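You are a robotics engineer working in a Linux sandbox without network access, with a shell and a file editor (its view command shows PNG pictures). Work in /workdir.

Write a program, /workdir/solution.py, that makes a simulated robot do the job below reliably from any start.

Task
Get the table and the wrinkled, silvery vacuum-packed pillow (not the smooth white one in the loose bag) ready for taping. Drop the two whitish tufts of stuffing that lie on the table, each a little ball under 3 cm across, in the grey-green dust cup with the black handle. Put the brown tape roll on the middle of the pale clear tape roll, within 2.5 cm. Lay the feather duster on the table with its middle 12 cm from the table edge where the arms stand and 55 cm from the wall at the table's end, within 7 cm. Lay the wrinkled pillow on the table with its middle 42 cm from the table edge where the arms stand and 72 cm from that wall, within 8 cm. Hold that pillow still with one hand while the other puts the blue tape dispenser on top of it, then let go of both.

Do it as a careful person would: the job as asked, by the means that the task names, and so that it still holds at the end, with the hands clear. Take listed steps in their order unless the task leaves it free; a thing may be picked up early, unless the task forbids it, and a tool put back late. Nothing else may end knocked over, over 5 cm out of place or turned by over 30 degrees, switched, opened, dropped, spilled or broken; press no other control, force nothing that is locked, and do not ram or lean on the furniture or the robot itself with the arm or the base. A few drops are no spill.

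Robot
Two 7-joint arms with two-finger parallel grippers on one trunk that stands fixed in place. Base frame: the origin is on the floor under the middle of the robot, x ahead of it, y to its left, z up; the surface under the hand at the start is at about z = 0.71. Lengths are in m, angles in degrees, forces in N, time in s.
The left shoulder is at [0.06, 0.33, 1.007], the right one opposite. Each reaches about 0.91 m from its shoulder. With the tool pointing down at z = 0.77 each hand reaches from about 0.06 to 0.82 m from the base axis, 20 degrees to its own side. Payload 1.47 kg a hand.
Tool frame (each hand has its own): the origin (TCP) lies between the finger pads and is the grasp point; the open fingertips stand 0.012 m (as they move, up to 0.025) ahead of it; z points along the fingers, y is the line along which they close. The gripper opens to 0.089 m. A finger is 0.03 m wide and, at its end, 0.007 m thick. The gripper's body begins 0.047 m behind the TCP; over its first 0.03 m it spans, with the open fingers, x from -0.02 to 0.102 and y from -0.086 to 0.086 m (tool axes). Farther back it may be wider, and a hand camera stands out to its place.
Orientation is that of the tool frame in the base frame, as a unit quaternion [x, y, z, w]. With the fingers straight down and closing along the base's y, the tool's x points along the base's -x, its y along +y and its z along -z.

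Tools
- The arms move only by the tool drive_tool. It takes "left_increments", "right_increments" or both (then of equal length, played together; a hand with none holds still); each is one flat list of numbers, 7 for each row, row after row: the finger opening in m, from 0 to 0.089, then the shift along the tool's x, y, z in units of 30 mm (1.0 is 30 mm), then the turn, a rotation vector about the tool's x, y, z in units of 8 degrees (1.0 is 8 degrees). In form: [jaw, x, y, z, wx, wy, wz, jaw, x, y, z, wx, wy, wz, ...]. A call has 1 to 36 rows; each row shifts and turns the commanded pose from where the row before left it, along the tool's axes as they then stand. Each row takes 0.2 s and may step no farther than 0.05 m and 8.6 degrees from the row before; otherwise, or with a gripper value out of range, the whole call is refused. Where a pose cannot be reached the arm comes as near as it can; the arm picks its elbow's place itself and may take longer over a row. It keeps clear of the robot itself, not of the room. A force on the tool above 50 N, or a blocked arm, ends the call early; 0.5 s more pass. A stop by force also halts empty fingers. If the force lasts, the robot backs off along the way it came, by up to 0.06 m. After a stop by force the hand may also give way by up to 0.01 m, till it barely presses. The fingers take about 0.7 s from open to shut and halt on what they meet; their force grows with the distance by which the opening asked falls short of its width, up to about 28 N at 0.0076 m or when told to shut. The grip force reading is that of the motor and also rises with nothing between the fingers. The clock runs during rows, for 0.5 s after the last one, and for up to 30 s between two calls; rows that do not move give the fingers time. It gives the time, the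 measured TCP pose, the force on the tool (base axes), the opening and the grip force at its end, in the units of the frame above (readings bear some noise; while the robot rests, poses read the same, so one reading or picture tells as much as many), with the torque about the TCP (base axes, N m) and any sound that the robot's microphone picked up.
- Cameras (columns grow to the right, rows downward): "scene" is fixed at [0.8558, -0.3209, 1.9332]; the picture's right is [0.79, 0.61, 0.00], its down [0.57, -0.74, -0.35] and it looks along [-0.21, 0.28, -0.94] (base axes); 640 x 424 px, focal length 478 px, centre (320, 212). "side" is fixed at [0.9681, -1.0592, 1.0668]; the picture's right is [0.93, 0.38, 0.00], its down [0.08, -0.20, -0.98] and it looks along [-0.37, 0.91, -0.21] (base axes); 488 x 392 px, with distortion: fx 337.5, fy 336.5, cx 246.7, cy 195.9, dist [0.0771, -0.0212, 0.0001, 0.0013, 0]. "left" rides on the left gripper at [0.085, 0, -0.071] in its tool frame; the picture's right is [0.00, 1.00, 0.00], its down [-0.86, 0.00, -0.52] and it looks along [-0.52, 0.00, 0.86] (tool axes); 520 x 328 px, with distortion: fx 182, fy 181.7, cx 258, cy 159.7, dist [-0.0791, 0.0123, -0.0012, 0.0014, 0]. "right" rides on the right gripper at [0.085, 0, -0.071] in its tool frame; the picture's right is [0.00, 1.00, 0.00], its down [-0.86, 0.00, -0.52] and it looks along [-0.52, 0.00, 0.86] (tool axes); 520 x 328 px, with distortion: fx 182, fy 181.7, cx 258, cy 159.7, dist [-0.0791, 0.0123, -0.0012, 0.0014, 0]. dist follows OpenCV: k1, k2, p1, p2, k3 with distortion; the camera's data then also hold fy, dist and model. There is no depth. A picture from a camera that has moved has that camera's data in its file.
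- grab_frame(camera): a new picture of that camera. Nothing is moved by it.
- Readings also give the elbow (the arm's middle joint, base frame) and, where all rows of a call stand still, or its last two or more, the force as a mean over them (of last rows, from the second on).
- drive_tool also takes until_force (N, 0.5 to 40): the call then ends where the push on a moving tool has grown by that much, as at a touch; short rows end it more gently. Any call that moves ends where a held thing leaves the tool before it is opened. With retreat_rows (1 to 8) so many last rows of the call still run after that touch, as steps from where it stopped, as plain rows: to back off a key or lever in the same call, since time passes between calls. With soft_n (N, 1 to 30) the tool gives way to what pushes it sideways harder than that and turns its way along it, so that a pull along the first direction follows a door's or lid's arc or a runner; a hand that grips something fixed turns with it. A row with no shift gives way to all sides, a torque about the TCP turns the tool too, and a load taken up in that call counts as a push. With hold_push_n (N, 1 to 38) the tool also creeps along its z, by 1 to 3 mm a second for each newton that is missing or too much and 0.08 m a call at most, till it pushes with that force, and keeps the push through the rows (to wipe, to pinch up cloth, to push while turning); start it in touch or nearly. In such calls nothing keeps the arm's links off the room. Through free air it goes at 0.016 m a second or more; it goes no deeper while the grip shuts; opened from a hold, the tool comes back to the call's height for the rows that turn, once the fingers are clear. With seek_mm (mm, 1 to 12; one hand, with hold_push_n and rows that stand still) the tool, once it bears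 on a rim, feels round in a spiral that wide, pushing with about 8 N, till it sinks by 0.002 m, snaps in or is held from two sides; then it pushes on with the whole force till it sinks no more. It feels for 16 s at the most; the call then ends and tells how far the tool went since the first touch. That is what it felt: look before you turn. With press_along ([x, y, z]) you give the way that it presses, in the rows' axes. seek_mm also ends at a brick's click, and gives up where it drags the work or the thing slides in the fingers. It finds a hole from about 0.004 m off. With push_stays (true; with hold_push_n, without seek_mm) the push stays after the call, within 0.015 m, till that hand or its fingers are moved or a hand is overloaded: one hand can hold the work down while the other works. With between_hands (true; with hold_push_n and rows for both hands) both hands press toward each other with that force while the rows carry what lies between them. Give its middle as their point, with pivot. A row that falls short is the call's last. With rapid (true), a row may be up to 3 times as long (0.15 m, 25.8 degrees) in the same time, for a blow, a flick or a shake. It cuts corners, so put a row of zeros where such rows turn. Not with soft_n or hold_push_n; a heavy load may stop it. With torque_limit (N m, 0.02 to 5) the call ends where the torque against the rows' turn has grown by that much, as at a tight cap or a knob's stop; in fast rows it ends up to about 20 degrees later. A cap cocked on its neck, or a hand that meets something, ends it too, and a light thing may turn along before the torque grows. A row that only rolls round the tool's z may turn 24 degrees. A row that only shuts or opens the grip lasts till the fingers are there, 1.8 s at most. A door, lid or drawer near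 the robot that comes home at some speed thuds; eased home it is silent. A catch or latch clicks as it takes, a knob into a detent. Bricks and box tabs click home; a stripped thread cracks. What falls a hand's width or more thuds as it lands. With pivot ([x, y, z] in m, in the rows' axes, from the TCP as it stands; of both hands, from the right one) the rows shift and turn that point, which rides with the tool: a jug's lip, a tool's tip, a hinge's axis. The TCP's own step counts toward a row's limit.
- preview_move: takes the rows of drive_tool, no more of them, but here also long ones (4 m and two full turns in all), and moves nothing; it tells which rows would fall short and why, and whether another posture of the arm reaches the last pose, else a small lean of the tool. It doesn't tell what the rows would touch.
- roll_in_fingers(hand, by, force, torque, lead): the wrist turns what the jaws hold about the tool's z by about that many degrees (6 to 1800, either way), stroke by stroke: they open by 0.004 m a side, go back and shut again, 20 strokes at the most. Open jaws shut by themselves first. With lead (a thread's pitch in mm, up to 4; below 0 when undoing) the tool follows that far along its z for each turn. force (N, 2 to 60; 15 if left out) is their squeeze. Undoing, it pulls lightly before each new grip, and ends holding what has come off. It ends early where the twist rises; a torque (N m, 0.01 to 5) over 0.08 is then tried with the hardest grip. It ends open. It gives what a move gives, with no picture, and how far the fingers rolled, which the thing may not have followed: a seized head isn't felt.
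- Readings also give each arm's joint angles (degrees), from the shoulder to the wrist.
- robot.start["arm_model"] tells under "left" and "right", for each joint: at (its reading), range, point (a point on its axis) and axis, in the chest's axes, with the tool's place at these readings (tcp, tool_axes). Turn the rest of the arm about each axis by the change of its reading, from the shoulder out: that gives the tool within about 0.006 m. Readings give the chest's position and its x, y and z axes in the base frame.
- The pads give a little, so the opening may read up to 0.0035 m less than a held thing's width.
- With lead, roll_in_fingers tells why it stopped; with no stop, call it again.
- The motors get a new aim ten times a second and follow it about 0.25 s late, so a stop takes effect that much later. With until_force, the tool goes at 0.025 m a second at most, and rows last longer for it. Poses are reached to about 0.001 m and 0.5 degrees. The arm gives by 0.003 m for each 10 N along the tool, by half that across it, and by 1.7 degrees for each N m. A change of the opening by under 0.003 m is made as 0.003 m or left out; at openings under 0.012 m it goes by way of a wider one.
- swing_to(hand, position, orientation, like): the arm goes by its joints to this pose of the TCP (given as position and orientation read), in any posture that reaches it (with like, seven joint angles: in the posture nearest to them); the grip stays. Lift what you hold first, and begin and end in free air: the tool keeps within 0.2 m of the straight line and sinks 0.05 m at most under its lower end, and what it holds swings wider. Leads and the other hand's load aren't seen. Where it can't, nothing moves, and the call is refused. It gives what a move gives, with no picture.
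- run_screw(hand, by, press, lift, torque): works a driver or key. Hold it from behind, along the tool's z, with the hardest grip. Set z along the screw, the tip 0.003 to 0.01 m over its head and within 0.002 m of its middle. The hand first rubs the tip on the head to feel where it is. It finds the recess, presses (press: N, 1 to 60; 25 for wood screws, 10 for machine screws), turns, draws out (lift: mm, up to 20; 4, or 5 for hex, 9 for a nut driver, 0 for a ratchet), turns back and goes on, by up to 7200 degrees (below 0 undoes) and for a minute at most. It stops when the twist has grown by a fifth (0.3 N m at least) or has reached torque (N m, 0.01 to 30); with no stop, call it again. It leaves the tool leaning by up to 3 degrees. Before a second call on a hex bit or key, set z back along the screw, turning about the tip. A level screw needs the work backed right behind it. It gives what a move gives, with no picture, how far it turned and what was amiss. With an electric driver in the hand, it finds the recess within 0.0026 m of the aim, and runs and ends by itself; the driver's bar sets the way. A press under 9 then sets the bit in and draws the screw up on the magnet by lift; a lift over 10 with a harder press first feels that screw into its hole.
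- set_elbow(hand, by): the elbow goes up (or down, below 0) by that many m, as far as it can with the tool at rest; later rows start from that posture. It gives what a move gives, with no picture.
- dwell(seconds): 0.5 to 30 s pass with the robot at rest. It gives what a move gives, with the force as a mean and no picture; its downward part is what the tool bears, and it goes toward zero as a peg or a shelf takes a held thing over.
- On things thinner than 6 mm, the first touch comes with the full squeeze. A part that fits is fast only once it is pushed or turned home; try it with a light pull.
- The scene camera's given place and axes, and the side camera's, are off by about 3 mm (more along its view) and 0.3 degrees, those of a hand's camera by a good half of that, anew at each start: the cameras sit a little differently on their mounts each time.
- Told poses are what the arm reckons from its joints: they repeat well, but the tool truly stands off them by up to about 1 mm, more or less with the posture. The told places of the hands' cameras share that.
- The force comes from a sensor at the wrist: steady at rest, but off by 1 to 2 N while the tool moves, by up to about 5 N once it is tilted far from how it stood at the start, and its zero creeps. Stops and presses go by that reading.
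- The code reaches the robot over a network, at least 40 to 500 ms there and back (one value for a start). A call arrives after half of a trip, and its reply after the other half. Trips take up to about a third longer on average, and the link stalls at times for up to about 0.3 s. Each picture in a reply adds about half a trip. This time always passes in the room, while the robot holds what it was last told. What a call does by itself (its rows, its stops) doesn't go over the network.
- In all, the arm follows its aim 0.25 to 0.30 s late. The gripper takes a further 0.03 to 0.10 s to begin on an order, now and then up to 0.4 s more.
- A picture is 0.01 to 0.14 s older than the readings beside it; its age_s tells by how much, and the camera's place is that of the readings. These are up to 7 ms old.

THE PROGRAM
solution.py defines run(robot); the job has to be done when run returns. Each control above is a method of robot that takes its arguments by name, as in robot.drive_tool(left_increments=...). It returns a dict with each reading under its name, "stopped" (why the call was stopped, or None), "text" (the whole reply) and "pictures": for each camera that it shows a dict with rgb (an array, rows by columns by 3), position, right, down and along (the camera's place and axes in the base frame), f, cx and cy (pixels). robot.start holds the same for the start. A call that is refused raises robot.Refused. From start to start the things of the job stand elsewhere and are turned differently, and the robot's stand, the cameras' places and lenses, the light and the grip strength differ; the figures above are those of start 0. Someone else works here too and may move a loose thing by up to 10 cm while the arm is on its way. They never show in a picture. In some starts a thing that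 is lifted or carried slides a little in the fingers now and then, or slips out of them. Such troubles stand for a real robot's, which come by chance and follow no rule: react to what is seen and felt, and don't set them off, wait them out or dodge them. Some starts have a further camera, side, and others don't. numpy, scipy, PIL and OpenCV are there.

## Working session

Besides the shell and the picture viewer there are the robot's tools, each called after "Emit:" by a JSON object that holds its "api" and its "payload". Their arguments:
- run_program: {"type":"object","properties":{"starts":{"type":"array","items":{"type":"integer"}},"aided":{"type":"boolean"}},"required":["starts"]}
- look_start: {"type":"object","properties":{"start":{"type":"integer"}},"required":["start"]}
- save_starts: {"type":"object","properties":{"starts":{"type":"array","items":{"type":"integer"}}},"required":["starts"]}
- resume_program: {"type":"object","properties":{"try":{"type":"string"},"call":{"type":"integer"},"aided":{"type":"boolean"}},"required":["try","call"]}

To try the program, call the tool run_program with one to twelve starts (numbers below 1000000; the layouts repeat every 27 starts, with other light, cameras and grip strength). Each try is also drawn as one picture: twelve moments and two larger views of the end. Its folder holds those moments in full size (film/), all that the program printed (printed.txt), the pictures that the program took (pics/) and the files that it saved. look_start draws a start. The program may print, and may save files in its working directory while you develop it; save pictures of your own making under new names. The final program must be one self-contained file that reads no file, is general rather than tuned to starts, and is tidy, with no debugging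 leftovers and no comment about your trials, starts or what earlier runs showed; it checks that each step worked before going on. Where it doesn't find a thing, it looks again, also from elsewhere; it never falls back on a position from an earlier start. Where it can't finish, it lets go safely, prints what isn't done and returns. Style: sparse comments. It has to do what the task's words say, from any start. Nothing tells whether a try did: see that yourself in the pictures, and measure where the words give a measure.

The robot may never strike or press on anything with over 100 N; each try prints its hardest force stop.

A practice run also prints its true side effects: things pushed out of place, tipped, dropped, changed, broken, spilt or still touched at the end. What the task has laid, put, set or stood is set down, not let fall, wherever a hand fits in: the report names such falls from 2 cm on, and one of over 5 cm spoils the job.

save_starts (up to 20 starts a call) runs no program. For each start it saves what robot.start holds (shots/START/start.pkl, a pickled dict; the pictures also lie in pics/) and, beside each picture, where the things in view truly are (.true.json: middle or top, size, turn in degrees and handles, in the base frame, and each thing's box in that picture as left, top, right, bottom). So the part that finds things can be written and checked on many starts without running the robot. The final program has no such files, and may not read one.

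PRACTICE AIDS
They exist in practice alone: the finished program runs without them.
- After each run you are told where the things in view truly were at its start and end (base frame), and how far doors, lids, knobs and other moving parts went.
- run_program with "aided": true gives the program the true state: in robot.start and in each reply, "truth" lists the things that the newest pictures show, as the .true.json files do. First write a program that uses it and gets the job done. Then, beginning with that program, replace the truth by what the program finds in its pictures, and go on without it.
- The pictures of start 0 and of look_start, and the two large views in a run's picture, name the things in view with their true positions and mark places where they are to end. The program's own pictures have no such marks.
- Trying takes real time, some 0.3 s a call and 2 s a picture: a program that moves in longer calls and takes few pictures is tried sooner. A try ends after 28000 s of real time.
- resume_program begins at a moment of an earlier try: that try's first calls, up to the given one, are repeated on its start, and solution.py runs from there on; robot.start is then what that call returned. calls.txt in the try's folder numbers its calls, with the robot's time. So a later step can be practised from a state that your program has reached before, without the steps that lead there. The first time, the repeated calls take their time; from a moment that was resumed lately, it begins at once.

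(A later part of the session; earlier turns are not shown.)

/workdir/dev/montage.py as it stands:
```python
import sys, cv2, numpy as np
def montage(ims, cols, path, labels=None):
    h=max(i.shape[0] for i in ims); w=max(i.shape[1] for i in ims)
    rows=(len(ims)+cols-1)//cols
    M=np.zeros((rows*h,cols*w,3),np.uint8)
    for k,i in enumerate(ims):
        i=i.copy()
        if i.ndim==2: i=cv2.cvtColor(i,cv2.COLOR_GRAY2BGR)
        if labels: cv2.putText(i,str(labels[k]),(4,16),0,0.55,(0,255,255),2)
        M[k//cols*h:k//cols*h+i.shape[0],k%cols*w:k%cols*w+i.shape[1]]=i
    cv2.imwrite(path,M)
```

View /workdir/view/scenes0.png

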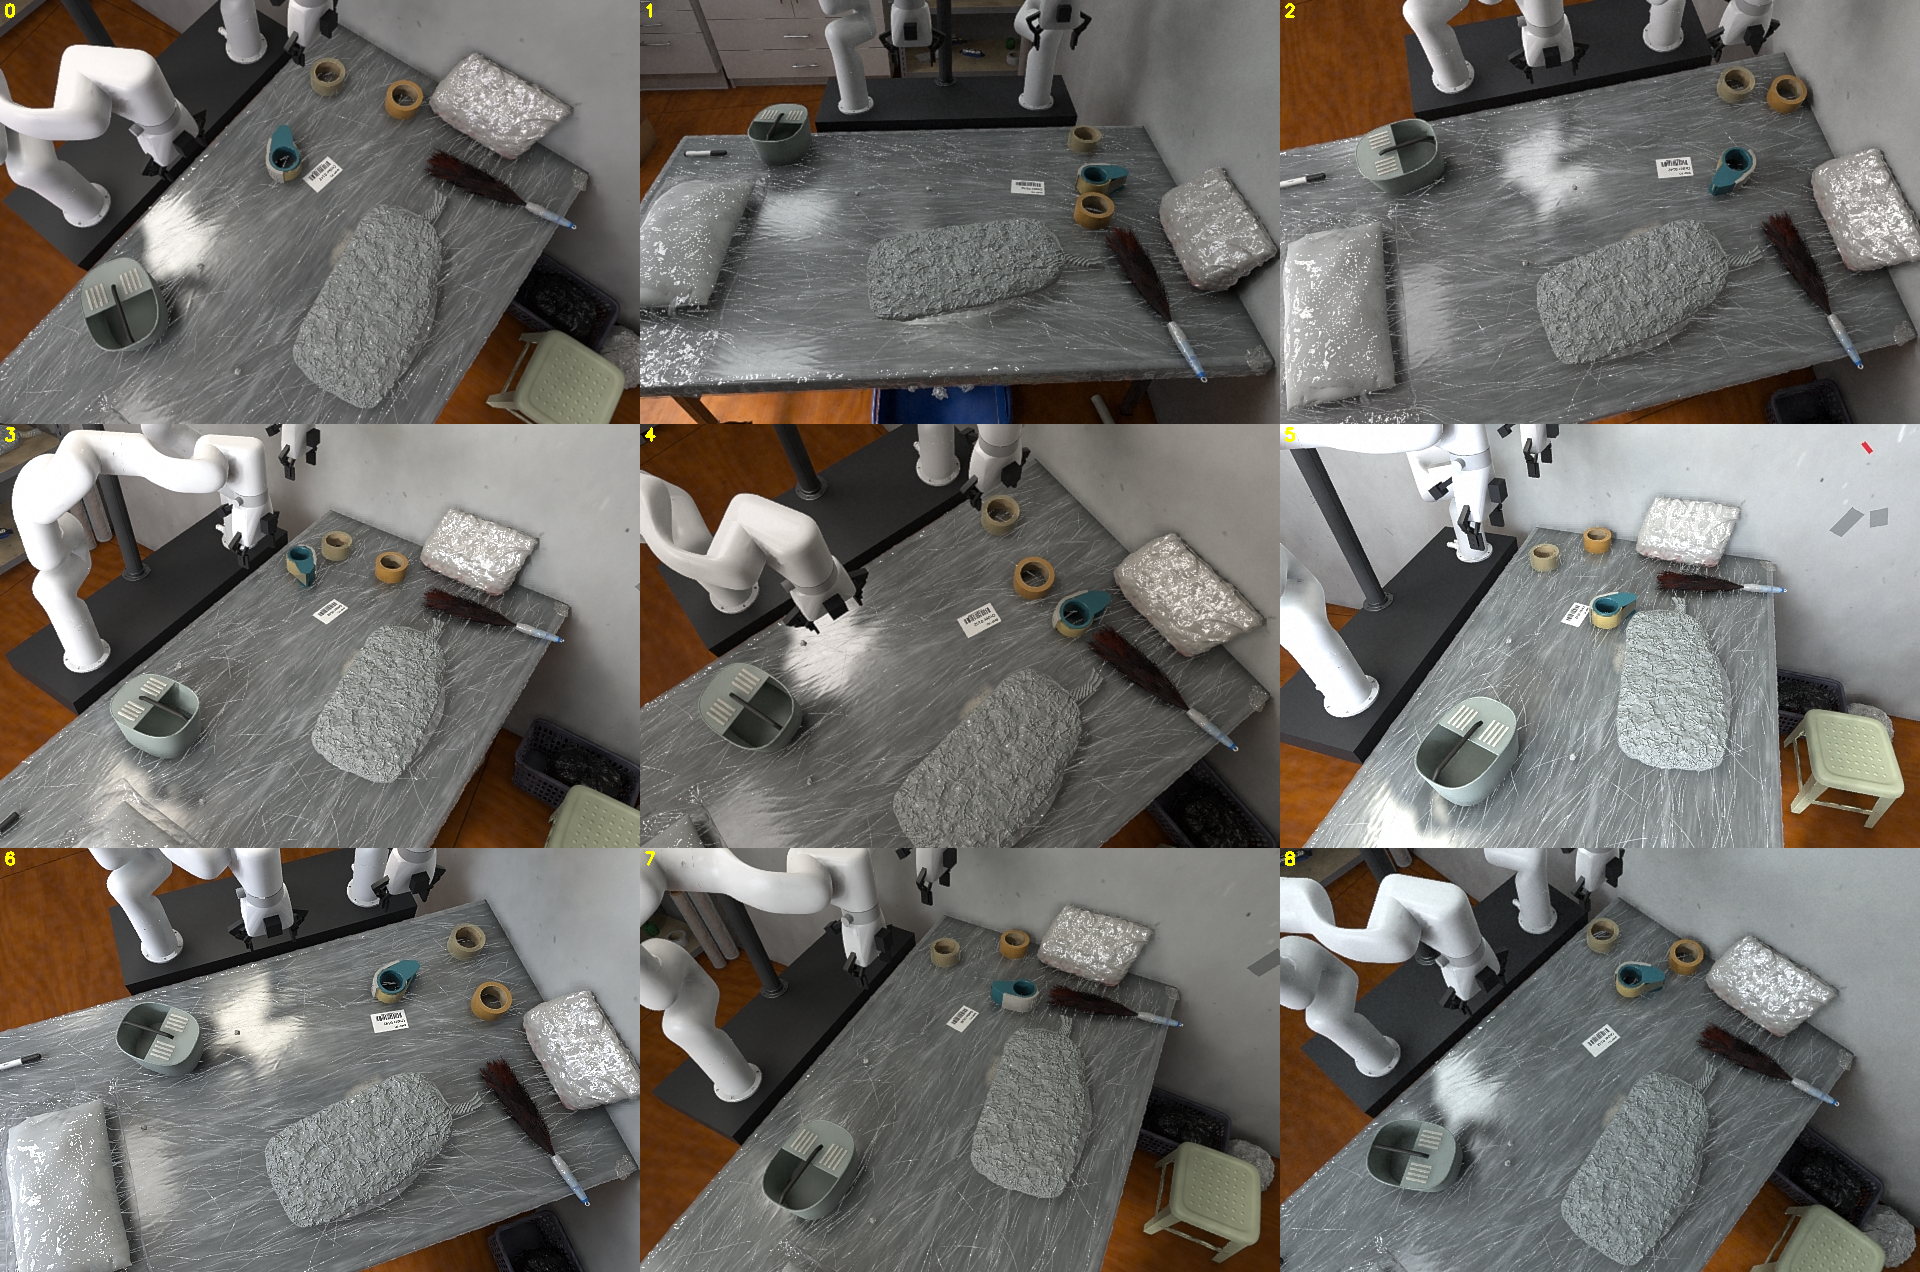

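View /workdir/view/scenes1.png

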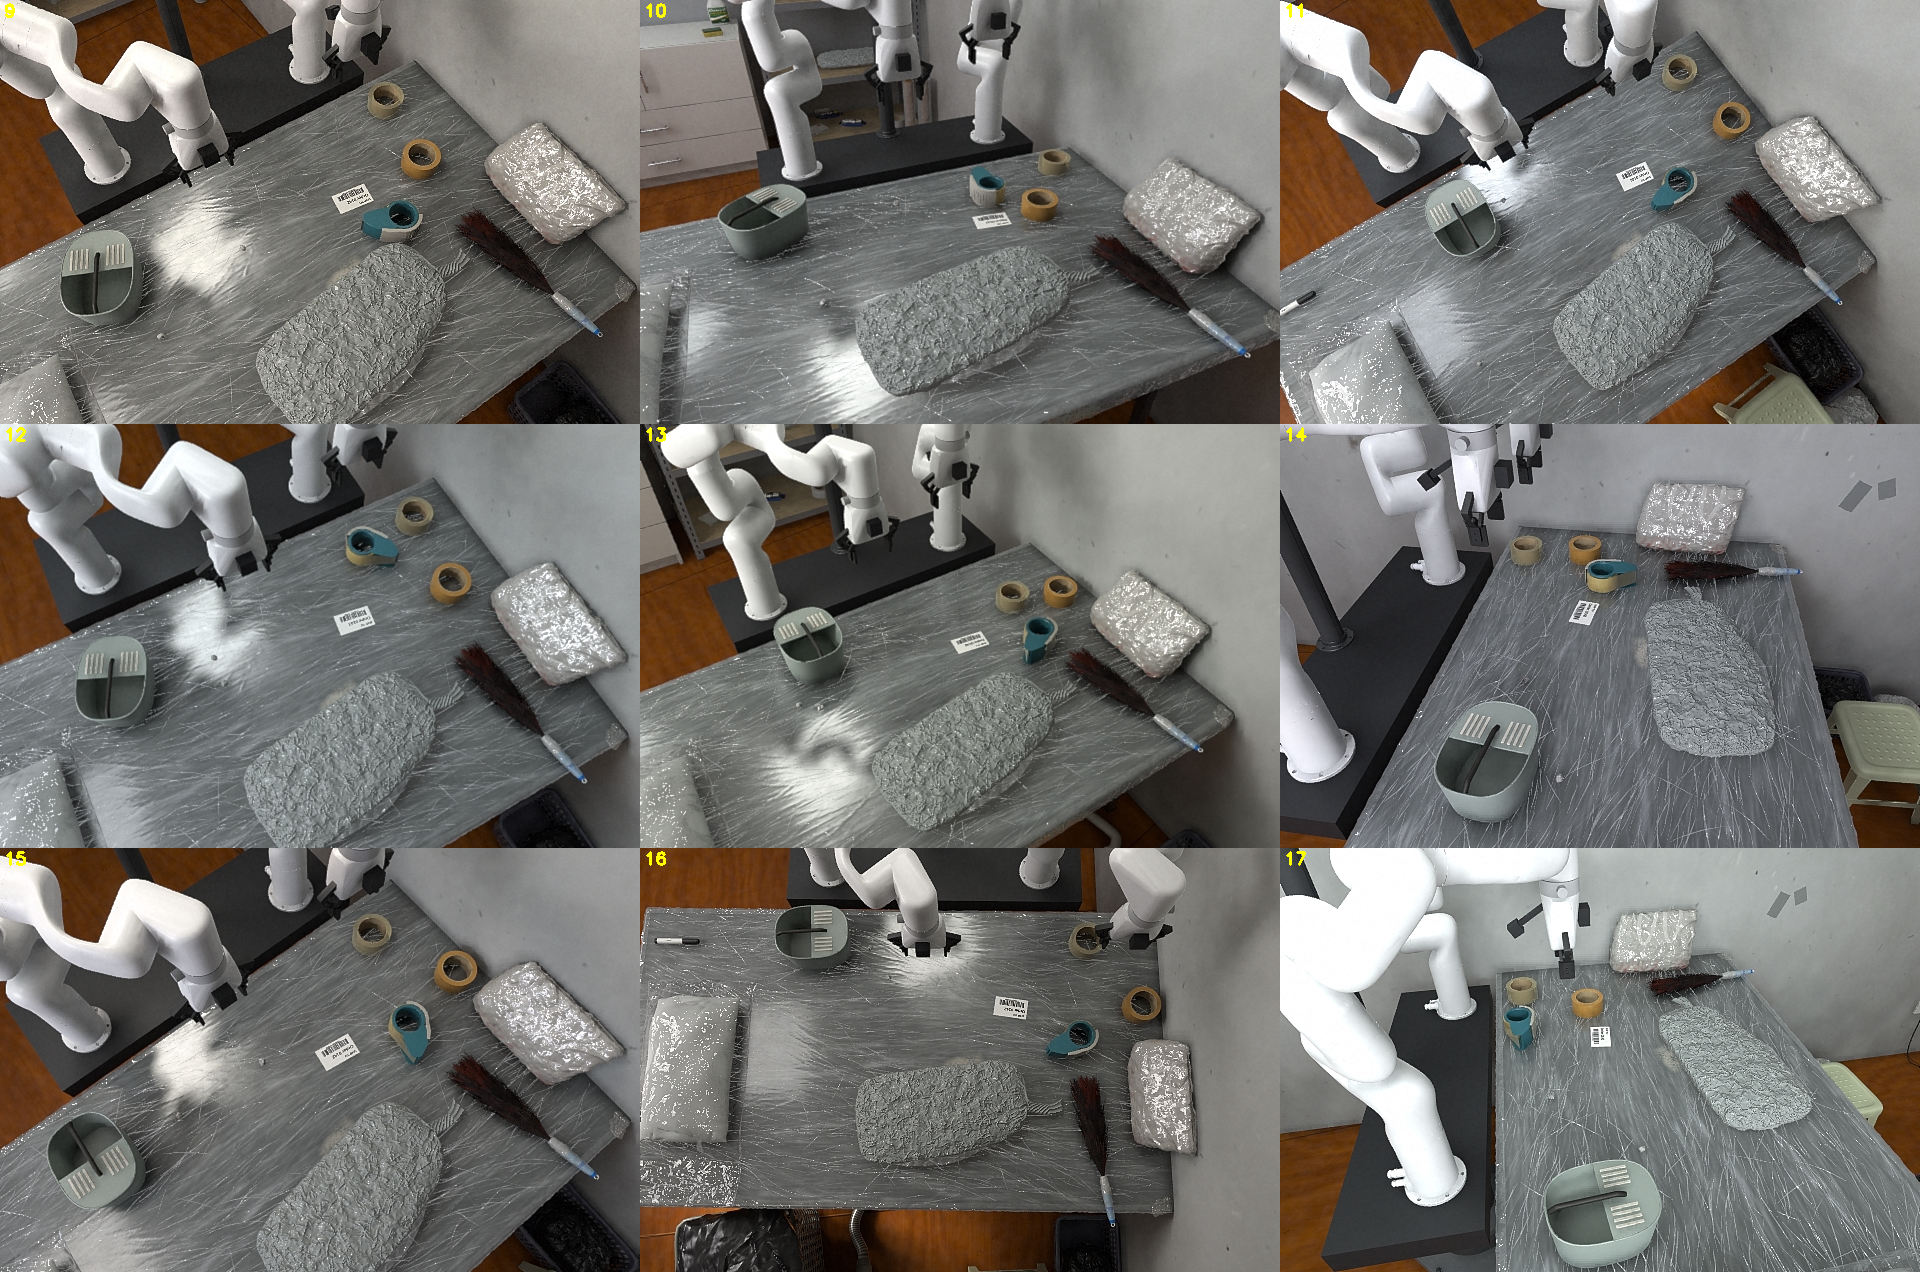

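View /workdir/view/scenes2.png

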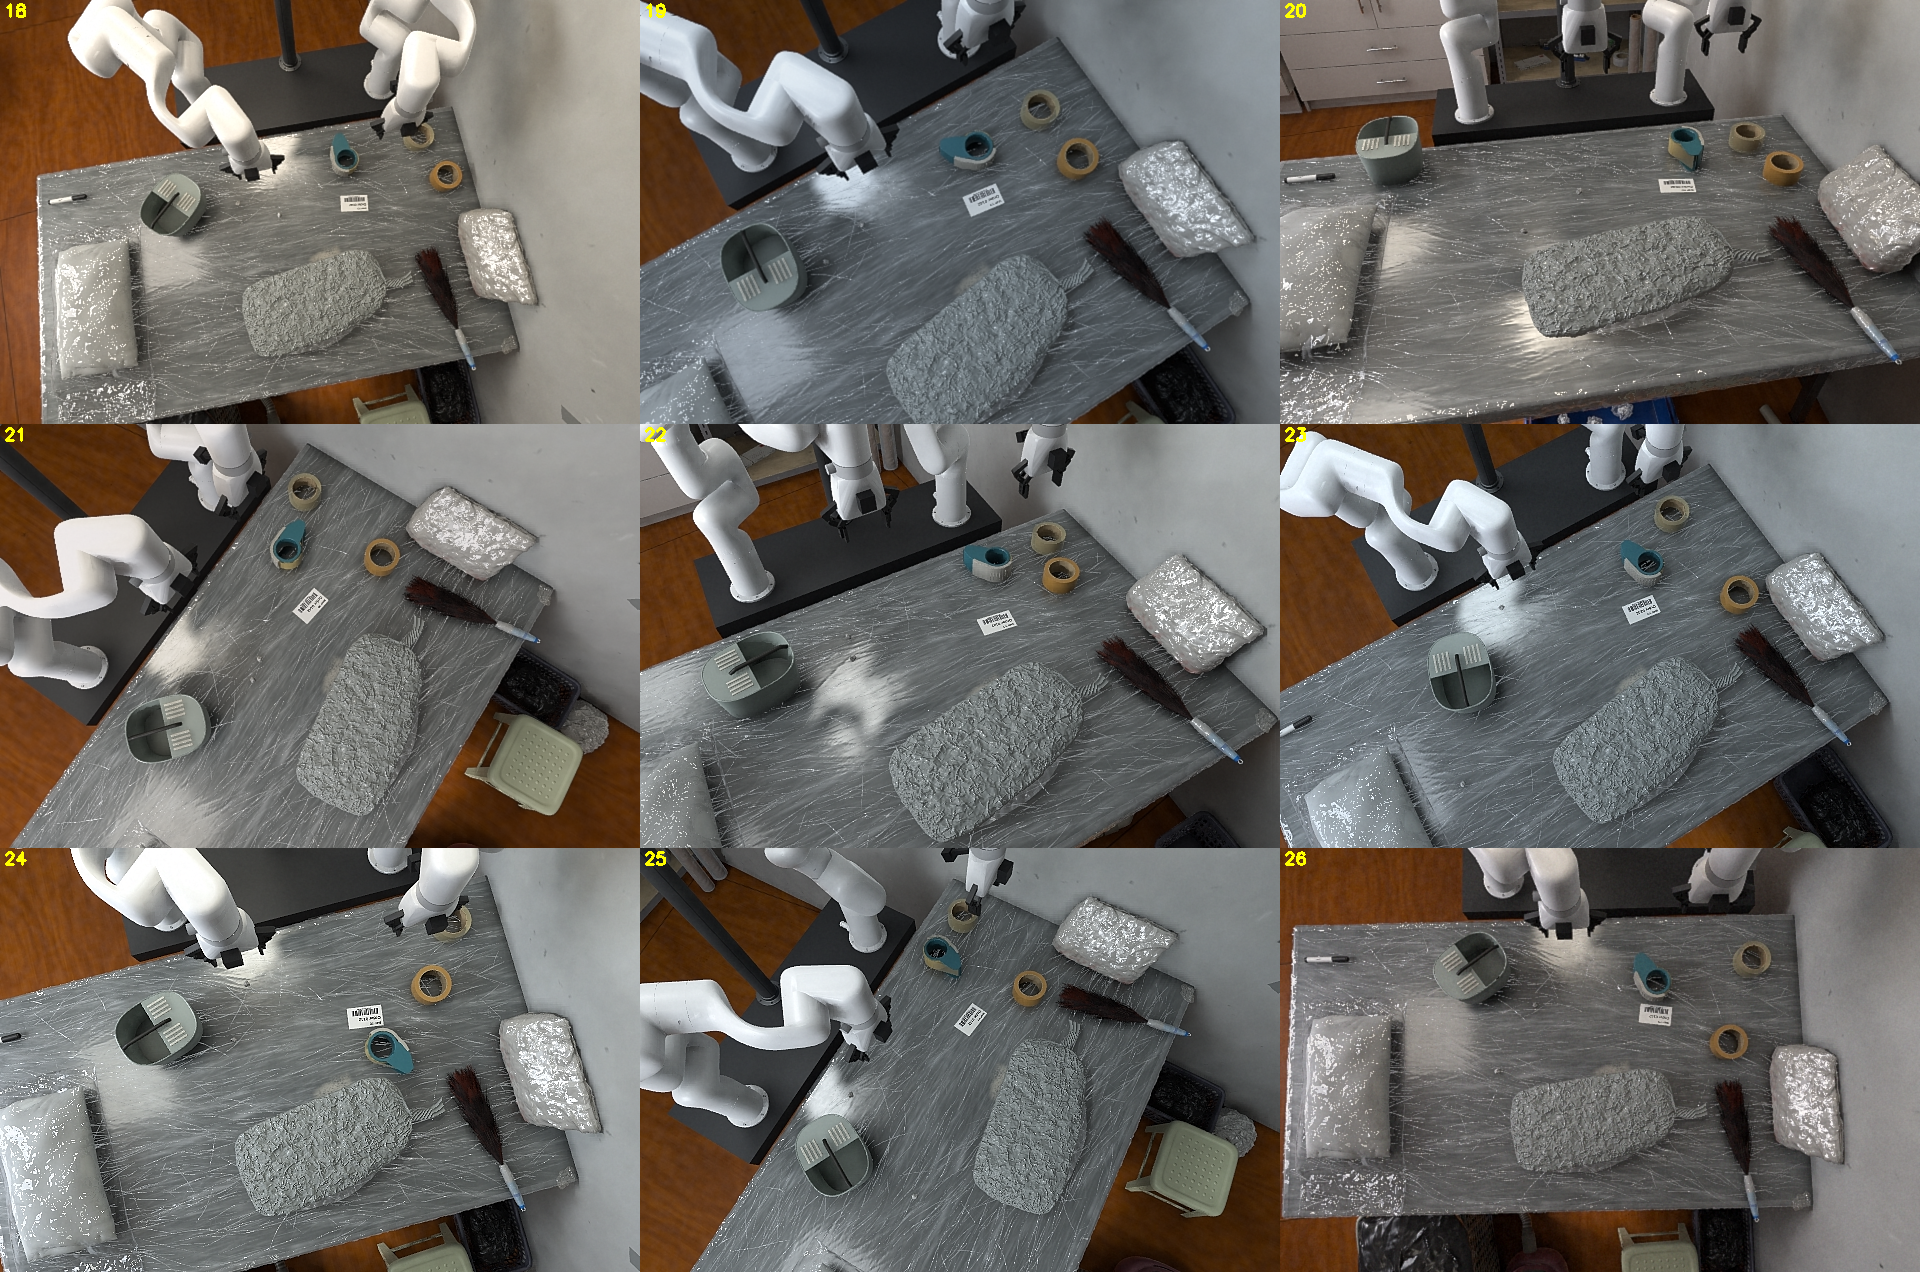

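```bash
cd /workdir; python3 - <<'EOF'
import json,pickle,numpy as np
for k in range(40):
    s=pickle.load(open(f'shots/{k}/start.pkl','rb'))
    p=s['pictures']
    T={t['name']:t for t in json.load(open(f'shots/{k}/pics/000_scene.true.json'))['things']}
    print(k,s['left_position'],s['right_position'],s['chest position'],'|',p['scene']['position'],p['scene']['f'],p['scene']['rgb'].shape[:2],'dist' in p['scene'],p['left']['f'],p['left']['rgb'].shape[:2],T['packing table']['centre'],T['packing table']['yaw'])
EOF
```

```text
0 [0.3968, 0.238, 1.0781] [0.3655, -0.1408, 1.0907] [0.0004, 0.0, 1.0069] | [ 0.8558 -0.3209  1.9332] 477.6 (424, 640) False 182.0 (328, 520) [0.64, -0.207, 0.355] 90.0
1 [0.3554, 0.2962, 1.0971] [0.3817, -0.0866, 1.07] [-0.0, -0.0001, 1.007] | [ 1.576  -0.0119  1.6627] 470.0 (424, 640) False 182.0 (328, 520) [0.64, -0.107, 0.355] 90.0
2 [0.398, 0.3754, 1.0513] [0.3866, -0.0621, 1.0889] [0.0001, 0.0, 1.007] | [ 1.126  -0.1277  2.0263] 518.5 (424, 640) False 182.0 (328, 520) [0.64, -0.107, 0.355] 90.0
3 [0.354, 0.2989, 1.131] [0.4623, -0.0262, 1.094] [-0.0, 0.0, 1.0069] | [ 1.2243 -0.8461  1.9508] 578.1 (424, 640) False 182.0 (328, 520) [0.64, -0.107, 0.355] 90.0
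4 [0.3906, 0.2482, 1.0516] [0.4313, -0.1698, 1.0634] [0.0001, -0.0002, 1.0071] | [ 0.8886 -0.2199  1.9576] 514.2 (424, 640) False 182.0 (328, 520) [0.64, -0.207, 0.355] 90.0
5 [0.3696, 0.2788, 1.1095] [0.3835, -0.0786, 1.1109] [0.0002, -0.0001, 1.0068] | [ 0.8204 -0.7793  1.5935] 415.5 (424, 640) False 182.0 (328, 520) [0.64, -0.207, 0.355] 90.0
6 [0.3742, 0.2719, 1.0783] [0.3887, -0.05, 1.0825] [-0.0, 0.0, 1.0071] | [ 1.0404 -0.1512  1.9855] 488.0 (424, 640) False 182.0 (328, 520) [0.64, -0.107, 0.355] 90.0
7 [0.3802, 0.2644, 1.0881] [0.3884, -0.051, 1.0652] [0.0001, -0.0001, 1.0072] | [ 0.8898 -0.6102  1.7226] 415.8 (424, 640) False 182.0 (328, 520) [0.64, -0.157, 0.355] 90.0
8 [0.3726, 0.2755, 1.1216] [0.3789, -0.099, 1.1372] [-0.0001, -0.0001, 1.0071] | [ 0.8974 -0.3273  1.9763] 467.8 (424, 640) False 182.0 (328, 520) [0.64, -0.207, 0.355] 90.0
9 [0.3899, 0.2492, 1.0872] [0.4381, -0.1496, 1.0602] [-0.0001, -0.0001, 1.0069] | [ 1.0754 -0.2853  1.9857] 537.4 (424, 640) False 182.0 (328, 520) [0.64, -0.157, 0.355] 90.0
10 [0.3425, 0.1892, 1.1313] [0.3855, -0.0709, 1.0726] [0.0001, 0.0001, 1.0071] | [ 1.508  -0.3658  1.5263] 480.7 (424, 640) False 182.0 (328, 520) [0.64, -0.207, 0.355] 90.0
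11 [0.3771, 0.2683, 1.0763] [0.3857, -0.0661, 1.0854] [0.0002, -0.0001, 1.0072] | [ 0.8044 -0.081   2.0121] 445.2 (424, 640) False 182.0 (328, 520) [0.64, -0.107, 0.355] 90.0
12 [0.3531, 0.2992, 1.1362] [0.4629, -0.0197, 1.1166] [0.0001, -0.0001, 1.007] | [ 1.0079 -0.1396  2.0457] 535.8 (424, 640) False 182.0 (328, 520) [0.64, -0.107, 0.355] 90.0
13 [0.3542, 0.1654, 1.1204] [0.3812, -0.0894, 1.0595] [-0.0001, -0.0001, 1.0071] | [ 1.5229 -0.5394  1.9525] 582.5 (424, 640) False 182.0 (328, 520) [0.64, -0.207, 0.355] 90.0
14 [0.3761, 0.2698, 1.1038] [0.3849, -0.0731, 1.1423] [0.0001, 0.0001, 1.007] | [ 0.6975 -0.8353  1.5773] 497.0 (424, 640) False 182.0 (328, 520) [0.64, -0.107, 0.355] 90.0
15 [0.3852, 0.2569, 1.1437] [0.3863, -0.0659, 1.1063] [0.0001, -0.0001, 1.007] | [ 0.826  -0.1765  2.0124] 533.1 (424, 640) False 182.0 (328, 520) [0.64, -0.207, 0.355] 90.0
16 [0.4633, 0.4707, 1.1235] [0.4629, 0.0009, 1.0635] [-0.0002, 0.0, 1.007] | [1.0044 0.0872 2.3489] 557.5 (424, 640) False 182.0 (328, 520) [0.64, -0.107, 0.355] 90.0
17 [0.3929, 0.2454, 1.1084] [0.3826, -0.0841, 1.0961] [-0.0001, 0.0001, 1.0074] | [ 0.3089 -0.9281  1.549 ] 439.1 (424, 640) False 182.0 (328, 520) [0.64, -0.207, 0.355] 90.0
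18 [0.3876, 0.2532, 1.0555] [0.4342, -0.1586, 1.052] [-0.0, 0.0001, 1.007] | [ 0.7865 -0.0427  2.0202] 361.7 (424, 640) False 182.0 (328, 520) [0.64, -0.207, 0.355] 90.0
19 [0.32, 0.2261, 1.1526] [0.3816, -0.0872, 1.0837] [0.0, 0.0001, 1.0067] | [ 0.7543 -0.0932  2.0071] 485.0 (424, 640) False 182.0 (328, 520) [0.64, -0.207, 0.355] 90.0
20 [0.4048, 0.3546, 1.0696] [0.4628, -0.0105, 1.0736] [0.0002, 0.0002, 1.0069] | [ 1.6068 -0.1642  1.646 ] 520.9 (424, 640) False 182.0 (328, 520) [0.64, -0.107, 0.355] 90.0
21 [0.3202, 0.2253, 1.1474] [0.3201, -0.0215, 1.1428] [-0.0002, -0.0, 1.007] | [ 0.7336 -0.0957  2.0713] 458.3 (424, 640) False 182.0 (328, 520) [0.64, -0.157, 0.355] 90.0
22 [0.4208, 0.3889, 1.0735] [0.3887, -0.0526, 1.1023] [0.0001, -0.0001, 1.0071] | [ 1.234  -0.2767  1.8444] 507.5 (424, 640) False 182.0 (328, 520) [0.64, -0.107, 0.355] 90.0
23 [0.3643, 0.2857, 1.1404] [0.3743, -0.1152, 1.0919] [-0.0001, -0.0001, 1.0068] | [ 0.9574 -0.2201  2.3484] 582.5 (424, 640) False 182.0 (328, 520) [0.64, -0.157, 0.355] 90.0
24 [0.3856, 0.254, 1.0797] [0.3696, -0.1301, 1.1346] [0.0, -0.0, 1.0068] | [ 0.6902 -0.0391  2.0414] 466.1 (424, 640) False 182.0 (328, 520) [0.64, -0.207, 0.355] 90.0
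25 [0.4535, 0.3715, 1.1371] [0.3885, -0.0458, 1.0572] [-0.0002, -0.0001, 1.007] | [ 0.7285 -0.2575  1.9876] 429.6 (424, 640) False 182.0 (328, 520) [0.64, -0.107, 0.355] 90.0
26 [0.3331, 0.2071, 1.1248] [0.378, -0.1037, 1.1107] [0.0, 0.0001, 1.007] | [ 0.7613 -0.0334  2.0553] 431.2 (424, 640) False 182.0 (328, 520) [0.64, -0.207, 0.355] 90.0
27 [0.3928, 0.2448, 1.0716] [0.3673, -0.1362, 1.1357] [0.0001, -0.0001, 1.007] | [ 0.7784 -0.082   2.0129] 490.8 (424, 640) False 182.0 (328, 520) [0.64, -0.207, 0.355] 90.0
28 [0.34, 0.3136, 1.1516] [0.3905, -0.0289, 1.0789] [0.0, -0.0, 1.0071] | [ 0.8047 -0.1582  2.1218] 503.9 (424, 640) False 182.0 (328, 520) [0.64, -0.107, 0.355] 90.0
29 [0.3284, 0.3257, 1.137] [0.3861, -0.0691, 1.1465] [0.0, -0.0001, 1.007] | [0.7485 0.0916 2.1568] 432.5 (424, 640) False 182.0 (328, 520) [0.64, -0.107, 0.355] 90.0
30 [0.4953, 0.3949, 1.0779] [0.3815, -0.0873, 1.1462] [-0.0, 0.0001, 1.007] | [ 1.2448 -0.3171  1.8025] 467.7 (424, 640) False 182.0 (328, 520) [0.64, -0.107, 0.355] 90.0
31 [0.4185, 0.1979, 1.0752] [0.3682, -0.1332, 1.1008] [0.0002, 0.0, 1.0068] | [ 0.71   -0.8661  1.6708] 451.9 (424, 640) False 182.0 (328, 520) [0.64, -0.207, 0.355] 90.0
32 [0.3279, 0.2144, 1.1536] [0.4473, -0.1185, 1.0433] [-0.0001, -0.0001, 1.0069] | [ 0.876  -0.2976  1.9373] 430.7 (424, 640) False 182.0 (328, 520) [0.64, -0.207, 0.355] 90.0
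33 [0.3611, 0.2897, 1.1049] [0.3186, -0.0338, 1.1478] [-0.0001, -0.0001, 1.0069] | [ 1.0103 -0.1659  2.0334] 504.8 (424, 640) False 182.0 (328, 520) [0.64, -0.107, 0.355] 90.0
34 [0.3753, 0.2711, 1.1121] [0.3866, -0.0637, 1.0858] [-0.0001, 0.0002, 1.007] | [ 1.0019 -0.743   1.5557] 434.6 (424, 640) False 182.0 (328, 520) [0.64, -0.157, 0.355] 90.0
35 [0.3991, 0.2343, 1.0764] [0.3702, -0.1286, 1.0914] [0.0, -0.0001, 1.0071] | [ 1.1961 -1.0359  1.7903] 582.5 (424, 640) False 182.0 (328, 520) [0.64, -0.207, 0.355] 90.0
36 [0.4038, 0.226, 1.045] [0.3866, -0.0626, 1.0574] [-0.0, 0.0001, 1.0071] | [ 1.2873 -0.8525  1.4735] 514.8 (424, 640) False 182.0 (328, 520) [0.64, -0.157, 0.355] 90.0
37 [0.3567, 0.1607, 1.127] [0.3665, -0.1377, 1.1503] [-0.0002, 0.0002, 1.0069] | [ 0.7549 -0.9101  1.6376] 453.8 (424, 640) False 182.0 (328, 520) [0.64, -0.207, 0.355] 90.0
38 [0.4673, 0.3658, 1.1303] [0.3879, -0.0535, 1.0848] [-0.0, -0.0, 1.0072] | [ 1.3196 -0.3082  1.7446] 480.9 (424, 640) False 182.0 (328, 520) [0.64, -0.107, 0.355] 90.0
39 [0.3771, 0.2686, 1.1068] [0.4609, -0.0445, 1.1273] [0.0, -0.0, 1.0071] | [ 0.7987 -0.0231  2.098 ] 510.8 (424, 640) False 182.0 (328, 520) [0.64, -0.107, 0.355] 90.0
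```

Emit:
{"api": "look_start", "payload": {"start": 16}}

```text
time: 0.0
left_position: [0.4633, 0.4707, 1.1235]
left_orientation: [0.0, 1.0, 0.0, 0.001]
left_force: [0.0, 0.0, 0.0]
left_wrist_torque: [0.0, 0.0, 0.0]
left_gripper_width: 0.0888
left_grip_force: 0.1
left_joint angles: [-78.0, -15.2, 49.9, 100.7, 11.6, 89.2, 150.7]
left_elbow: [0.09, 0.2781, 1.299]
right_position: [0.4629, 0.0009, 1.0635]
right_orientation: [0.0, 1.0, 0.0, 0.0]
right_force: [0.0, 0.0, 0.0]
right_wrist_torque: [0.0, 0.0, 0.0]
right_gripper_width: 0.0888
right_grip_force: 0.1
right_joint angles: [28.0, 8.6, 12.5, 90.9, -1.9, 80.7, -139.3]
right_elbow: [0.1382, -0.276, 1.2889]
chest position: [-0.0002, 0.0, 1.007]
chest axes: [[1.0, 0.0004, 0.0], [-0.0004, 1.0, 0.0], [0.0, 0.0, 1.0]]
pictures: runs/003_start16/pics/000_scene.png, runs/003_start16/pics/000_right.png, runs/003_start16/pics/000_left.png, runs/003_start16/pics/000_side.png
```

```bash
cd /workdir; python3 - <<'EOF'
import sys; sys.path.insert(0,'dev')
from montage import *
import json
def crops(name,ks,cam,path,sz=380,idx=0,pad=12,cols=5):
    ims=[]
    for k in ks:
        im=cv2.imread(f'shots/{k}/pics/000_{cam}.png')
        ts=[t for t in json.load(open(f'shots/{k}/pics/000_{cam}.true.json'))['things'] if t['name']==name and 'box' in t]
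        if len(ts)<=idx: continue
        l,t_,r,b=ts[idx]['box']; c=((l+r)//2,(t_+b)//2); h=max(r-l,b-t_)//2+pad
        ims.append(cv2.resize(cv2.getRectSubPix(im,(2*h,2*h),c),(sz,sz),interpolation=cv2.INTER_CUBIC))
    montage(ims,cols,path,ks)
crops('tape dispenser',[0,1,3,6,8,10,12,17,19,20,21,22,23,25,26],'left','view/disp.png')
crops('dust cup',[0,4,8,11,13,14,16,21,23,25],'right','view/cup.png')
EOF
```

```text
(no output)
```

View /workdir/view/disp.png

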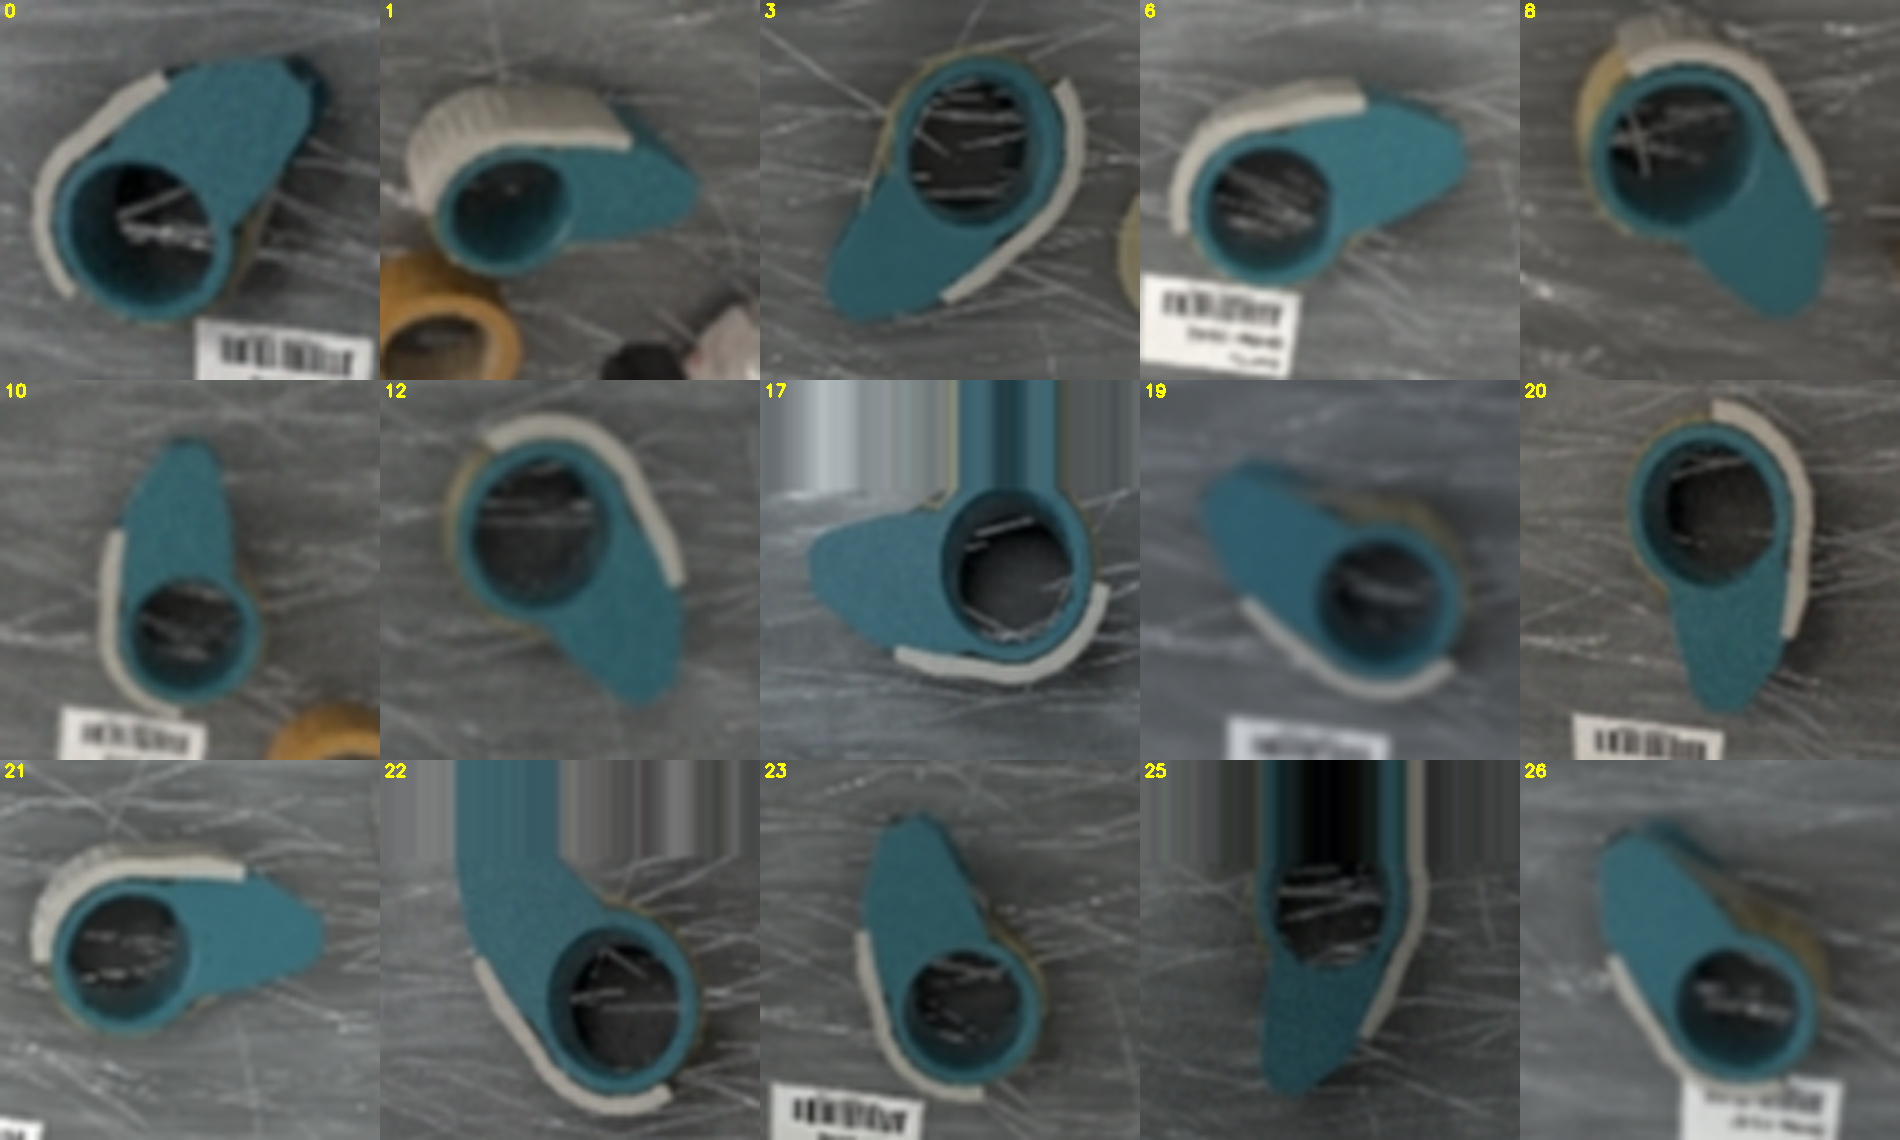

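View /workdir/runs/003_start16/pics/000_scene.png

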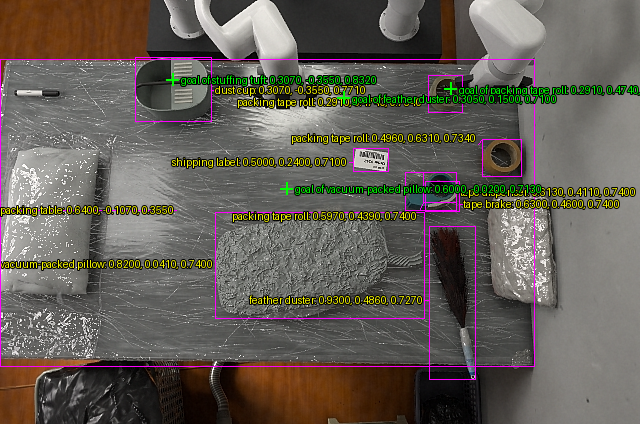

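View /workdir/view/cup.png

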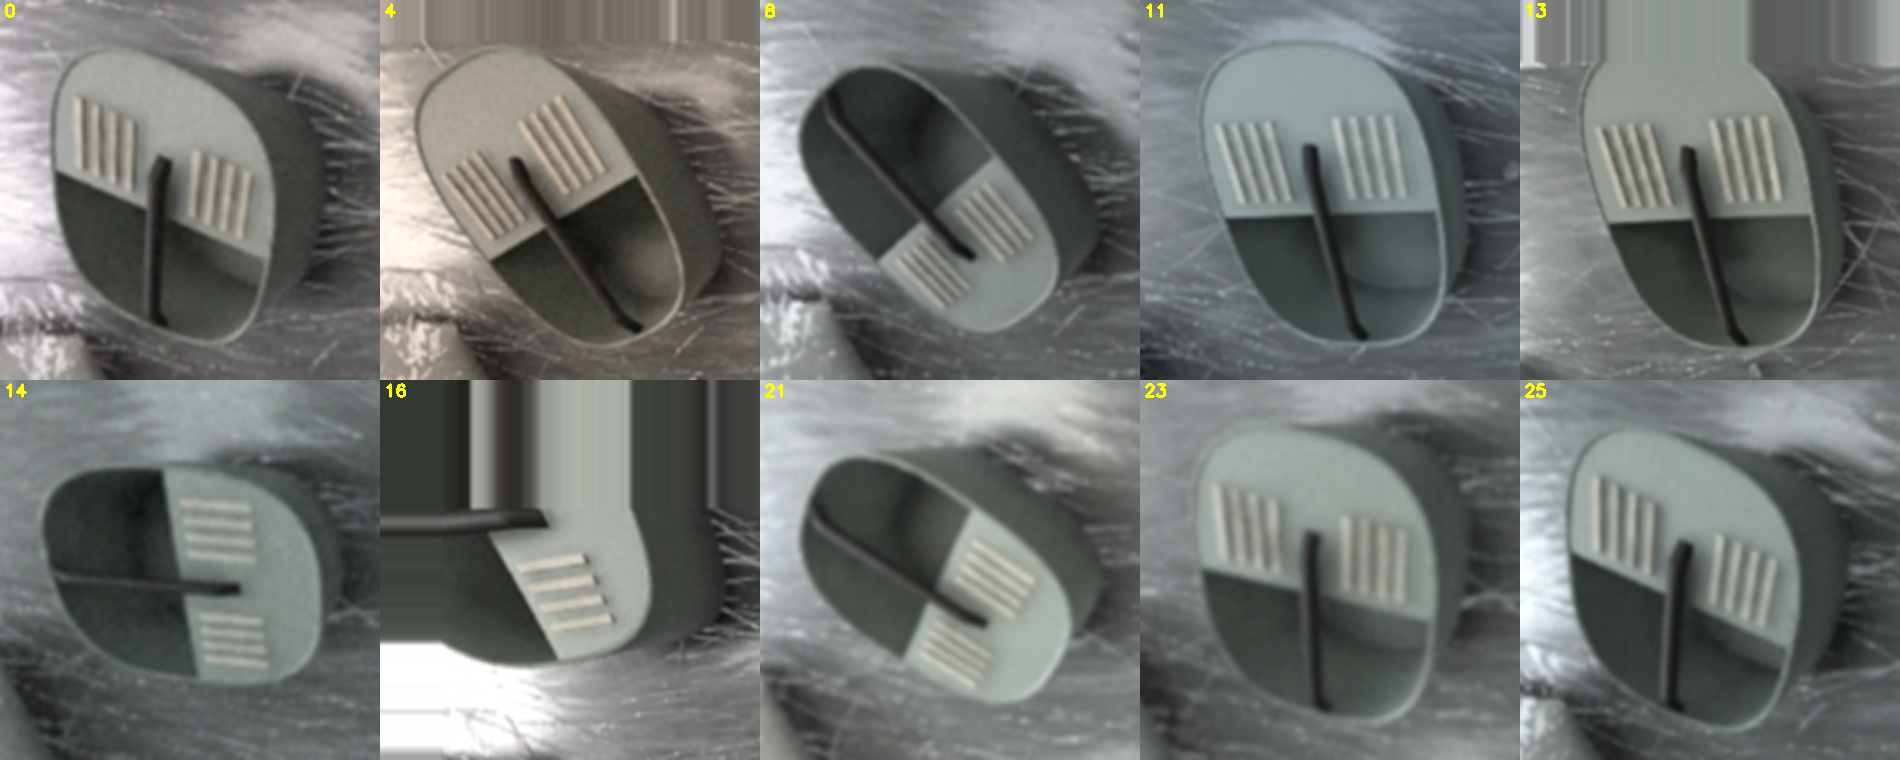

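```bash
cd /workdir; python3 - <<'EOF'
import sys; sys.path.insert(0,'dev')
from montage import *
import json
ims=[];lab=[]
for k in range(0,20):
  for cam in ['right','scene']:
    im=cv2.imread(f'shots/{k}/pics/000_{cam}.png')
    ts=[t for t in json.load(open(f'shots/{k}/pics/000_{cam}.true.json'))['things'] if t['name']=='stuffing tuft' and 'box' in t]
    for t in ts:
        l,t_,r,b=t['box']; c=((l+r)/2,(t_+b)/2)
        ims.append(cv2.resize(cv2.getRectSubPix(im,(40,40),c),(140,140),interpolation=cv2.INTER_CUBIC)); lab.append(f'{k}{cam[0]}')
montage(ims,12,'view/tufts.png',lab)
for k in range(27):
    T={}
    for c in ['scene','left','right','side']:
        for t in json.load(open(f'shots/{k}/pics/000_{c}.true.json'))['things']:
            T[(t['name'],tuple(t.get('centre',t.get('top'))))]=t
    if k<4 or k in (13,):
        for (n,c),t in T.items():
            if n in('stuffing tuft','dust cup','packing tape roll','tape dispenser','vacuum-packed pillow','feather duster','shipping label') and 'moves' not in t: print(k,n,c,t.get('size'),t.get('yaw'))
    names=set(n for n,c in T)
    if k==16: print(names)
EOF
```

```text
0 stuffing tuft (0.405, -0.268, 0.715) [0.02, 0.019, 0.014] 31.0
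0 dust cup (0.353, -0.454, 0.771) [0.168, 0.214, 0.123] 63.0
0 stuffing tuft (0.658, -0.406, 0.715) [0.02, 0.015, 0.013] -114.0
0 packing tape roll (0.55, 0.468, 0.734) [0.104, 0.104, 0.048] 0.0
0 packing tape roll (0.322, 0.398, 0.734) [0.104, 0.104, 0.048] -9.0
0 feather duster (0.93, 0.386, 0.727) [0.427, 0.086, 0.046] -170.0
0 vacuum-packed pillow (0.82, -0.059, 0.74) None None
0 tape dispenser (0.38, 0.118, 0.74) [0.078, 0.139, 0.06] 42.0
0 shipping label (0.5, 0.14, 0.71) [0.1, 0.06, 0.0] -98.0
1 stuffing tuft (0.512, -0.275, 0.715) [0.02, 0.019, 0.014] -57.0
1 dust cup (0.274, -0.541, 0.771) [0.168, 0.214, 0.123] 85.0
1 stuffing tuft (0.499, -0.061, 0.715) [0.02, 0.015, 0.013] -117.0
1 packing tape roll (0.635, 0.406, 0.734) [0.104, 0.104, 0.048] 82.0
1 packing tape roll (0.294, 0.457, 0.734) [0.104, 0.104, 0.048] 112.0
1 feather duster (0.93, 0.486, 0.727) [0.427, 0.086, 0.046] -170.0
1 vacuum-packed pillow (0.82, 0.041, 0.74) None None
1 tape dispenser (0.512, 0.465, 0.74) [0.078, 0.139, 0.06] 7.0
1 shipping label (0.5, 0.24, 0.71) [0.1, 0.06, 0.0] -98.0
2 stuffing tuft (0.496, -0.052, 0.715) [0.02, 0.019, 0.014] 4.0
2 dust cup (0.324, -0.497, 0.771) [0.168, 0.214, 0.123] -172.0
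2 stuffing tuft (0.684, -0.225, 0.715) [0.02, 0.015, 0.013] -58.0
2 packing tape roll (0.352, 0.631, 0.734) [0.104, 0.104, 0.048] -107.0
2 packing tape roll (0.284, 0.494, 0.734) [0.104, 0.104, 0.048] -90.0
2 feather duster (0.93, 0.486, 0.727) [0.427, 0.086, 0.046] -170.0
2 vacuum-packed pillow (0.82, 0.041, 0.74) None None
2 tape dispenser (0.567, 0.374, 0.74) [0.078, 0.139, 0.06] -143.0
2 shipping label (0.5, 0.24, 0.71) [0.1, 0.06, 0.0] -98.0
3 stuffing tuft (0.278, -0.195, 0.715) [0.02, 0.019, 0.014] 171.0
3 dust cup (0.397, -0.374, 0.771) [0.168, 0.214, 0.123] 97.0
3 stuffing tuft (0.622, -0.466, 0.715) [0.02, 0.015, 0.013] 19.0
3 packing tape roll (0.559, 0.509, 0.734) [0.104, 0.104, 0.048] 30.0
3 packing tape roll (0.346, 0.502, 0.734) [0.104, 0.104, 0.048] -56.0
3 feather duster (0.93, 0.486, 0.727) [0.427, 0.086, 0.046] -170.0
3 vacuum-packed pillow (0.82, 0.041, 0.74) None None
3 tape dispenser (0.323, 0.337, 0.74) [0.078, 0.139, 0.06] -131.0
3 shipping label (0.5, 0.24, 0.71) [0.1, 0.06, 0.0] -98.0
13 stuffing tuft (0.499, -0.337, 0.715) [0.02, 0.019, 0.014] 129.0
13 dust cup (0.322, -0.282, 0.771) [0.168, 0.214, 0.123] 90.0
13 stuffing tuft (0.46, -0.382, 0.715) [0.02, 0.015, 0.013] 54.0
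13 packing tape roll (0.481, 0.496, 0.734) [0.104, 0.104, 0.048] 106.0
13 packing tape roll (0.42, 0.351, 0.734) [0.104, 0.104, 0.048] 10.0
13 feather duster (0.93, 0.386, 0.727) [0.427, 0.086, 0.046] -170.0
13 vacuum-packed pillow (0.82, -0.059, 0.74) None None
13 tape dispenser (0.624, 0.292, 0.74) [0.078, 0.139, 0.06] -145.0
13 shipping label (0.5, 0.14, 0.71) [0.1, 0.06, 0.0] -98.0
{'packing table', 'packing table back strip', 'packing tape roll', 'feather duster', 'stuffing tuft', 'tape brake', 'shipping label', 'dust cup', 'vacuum-packed pillow', 'tape dispenser'}
```

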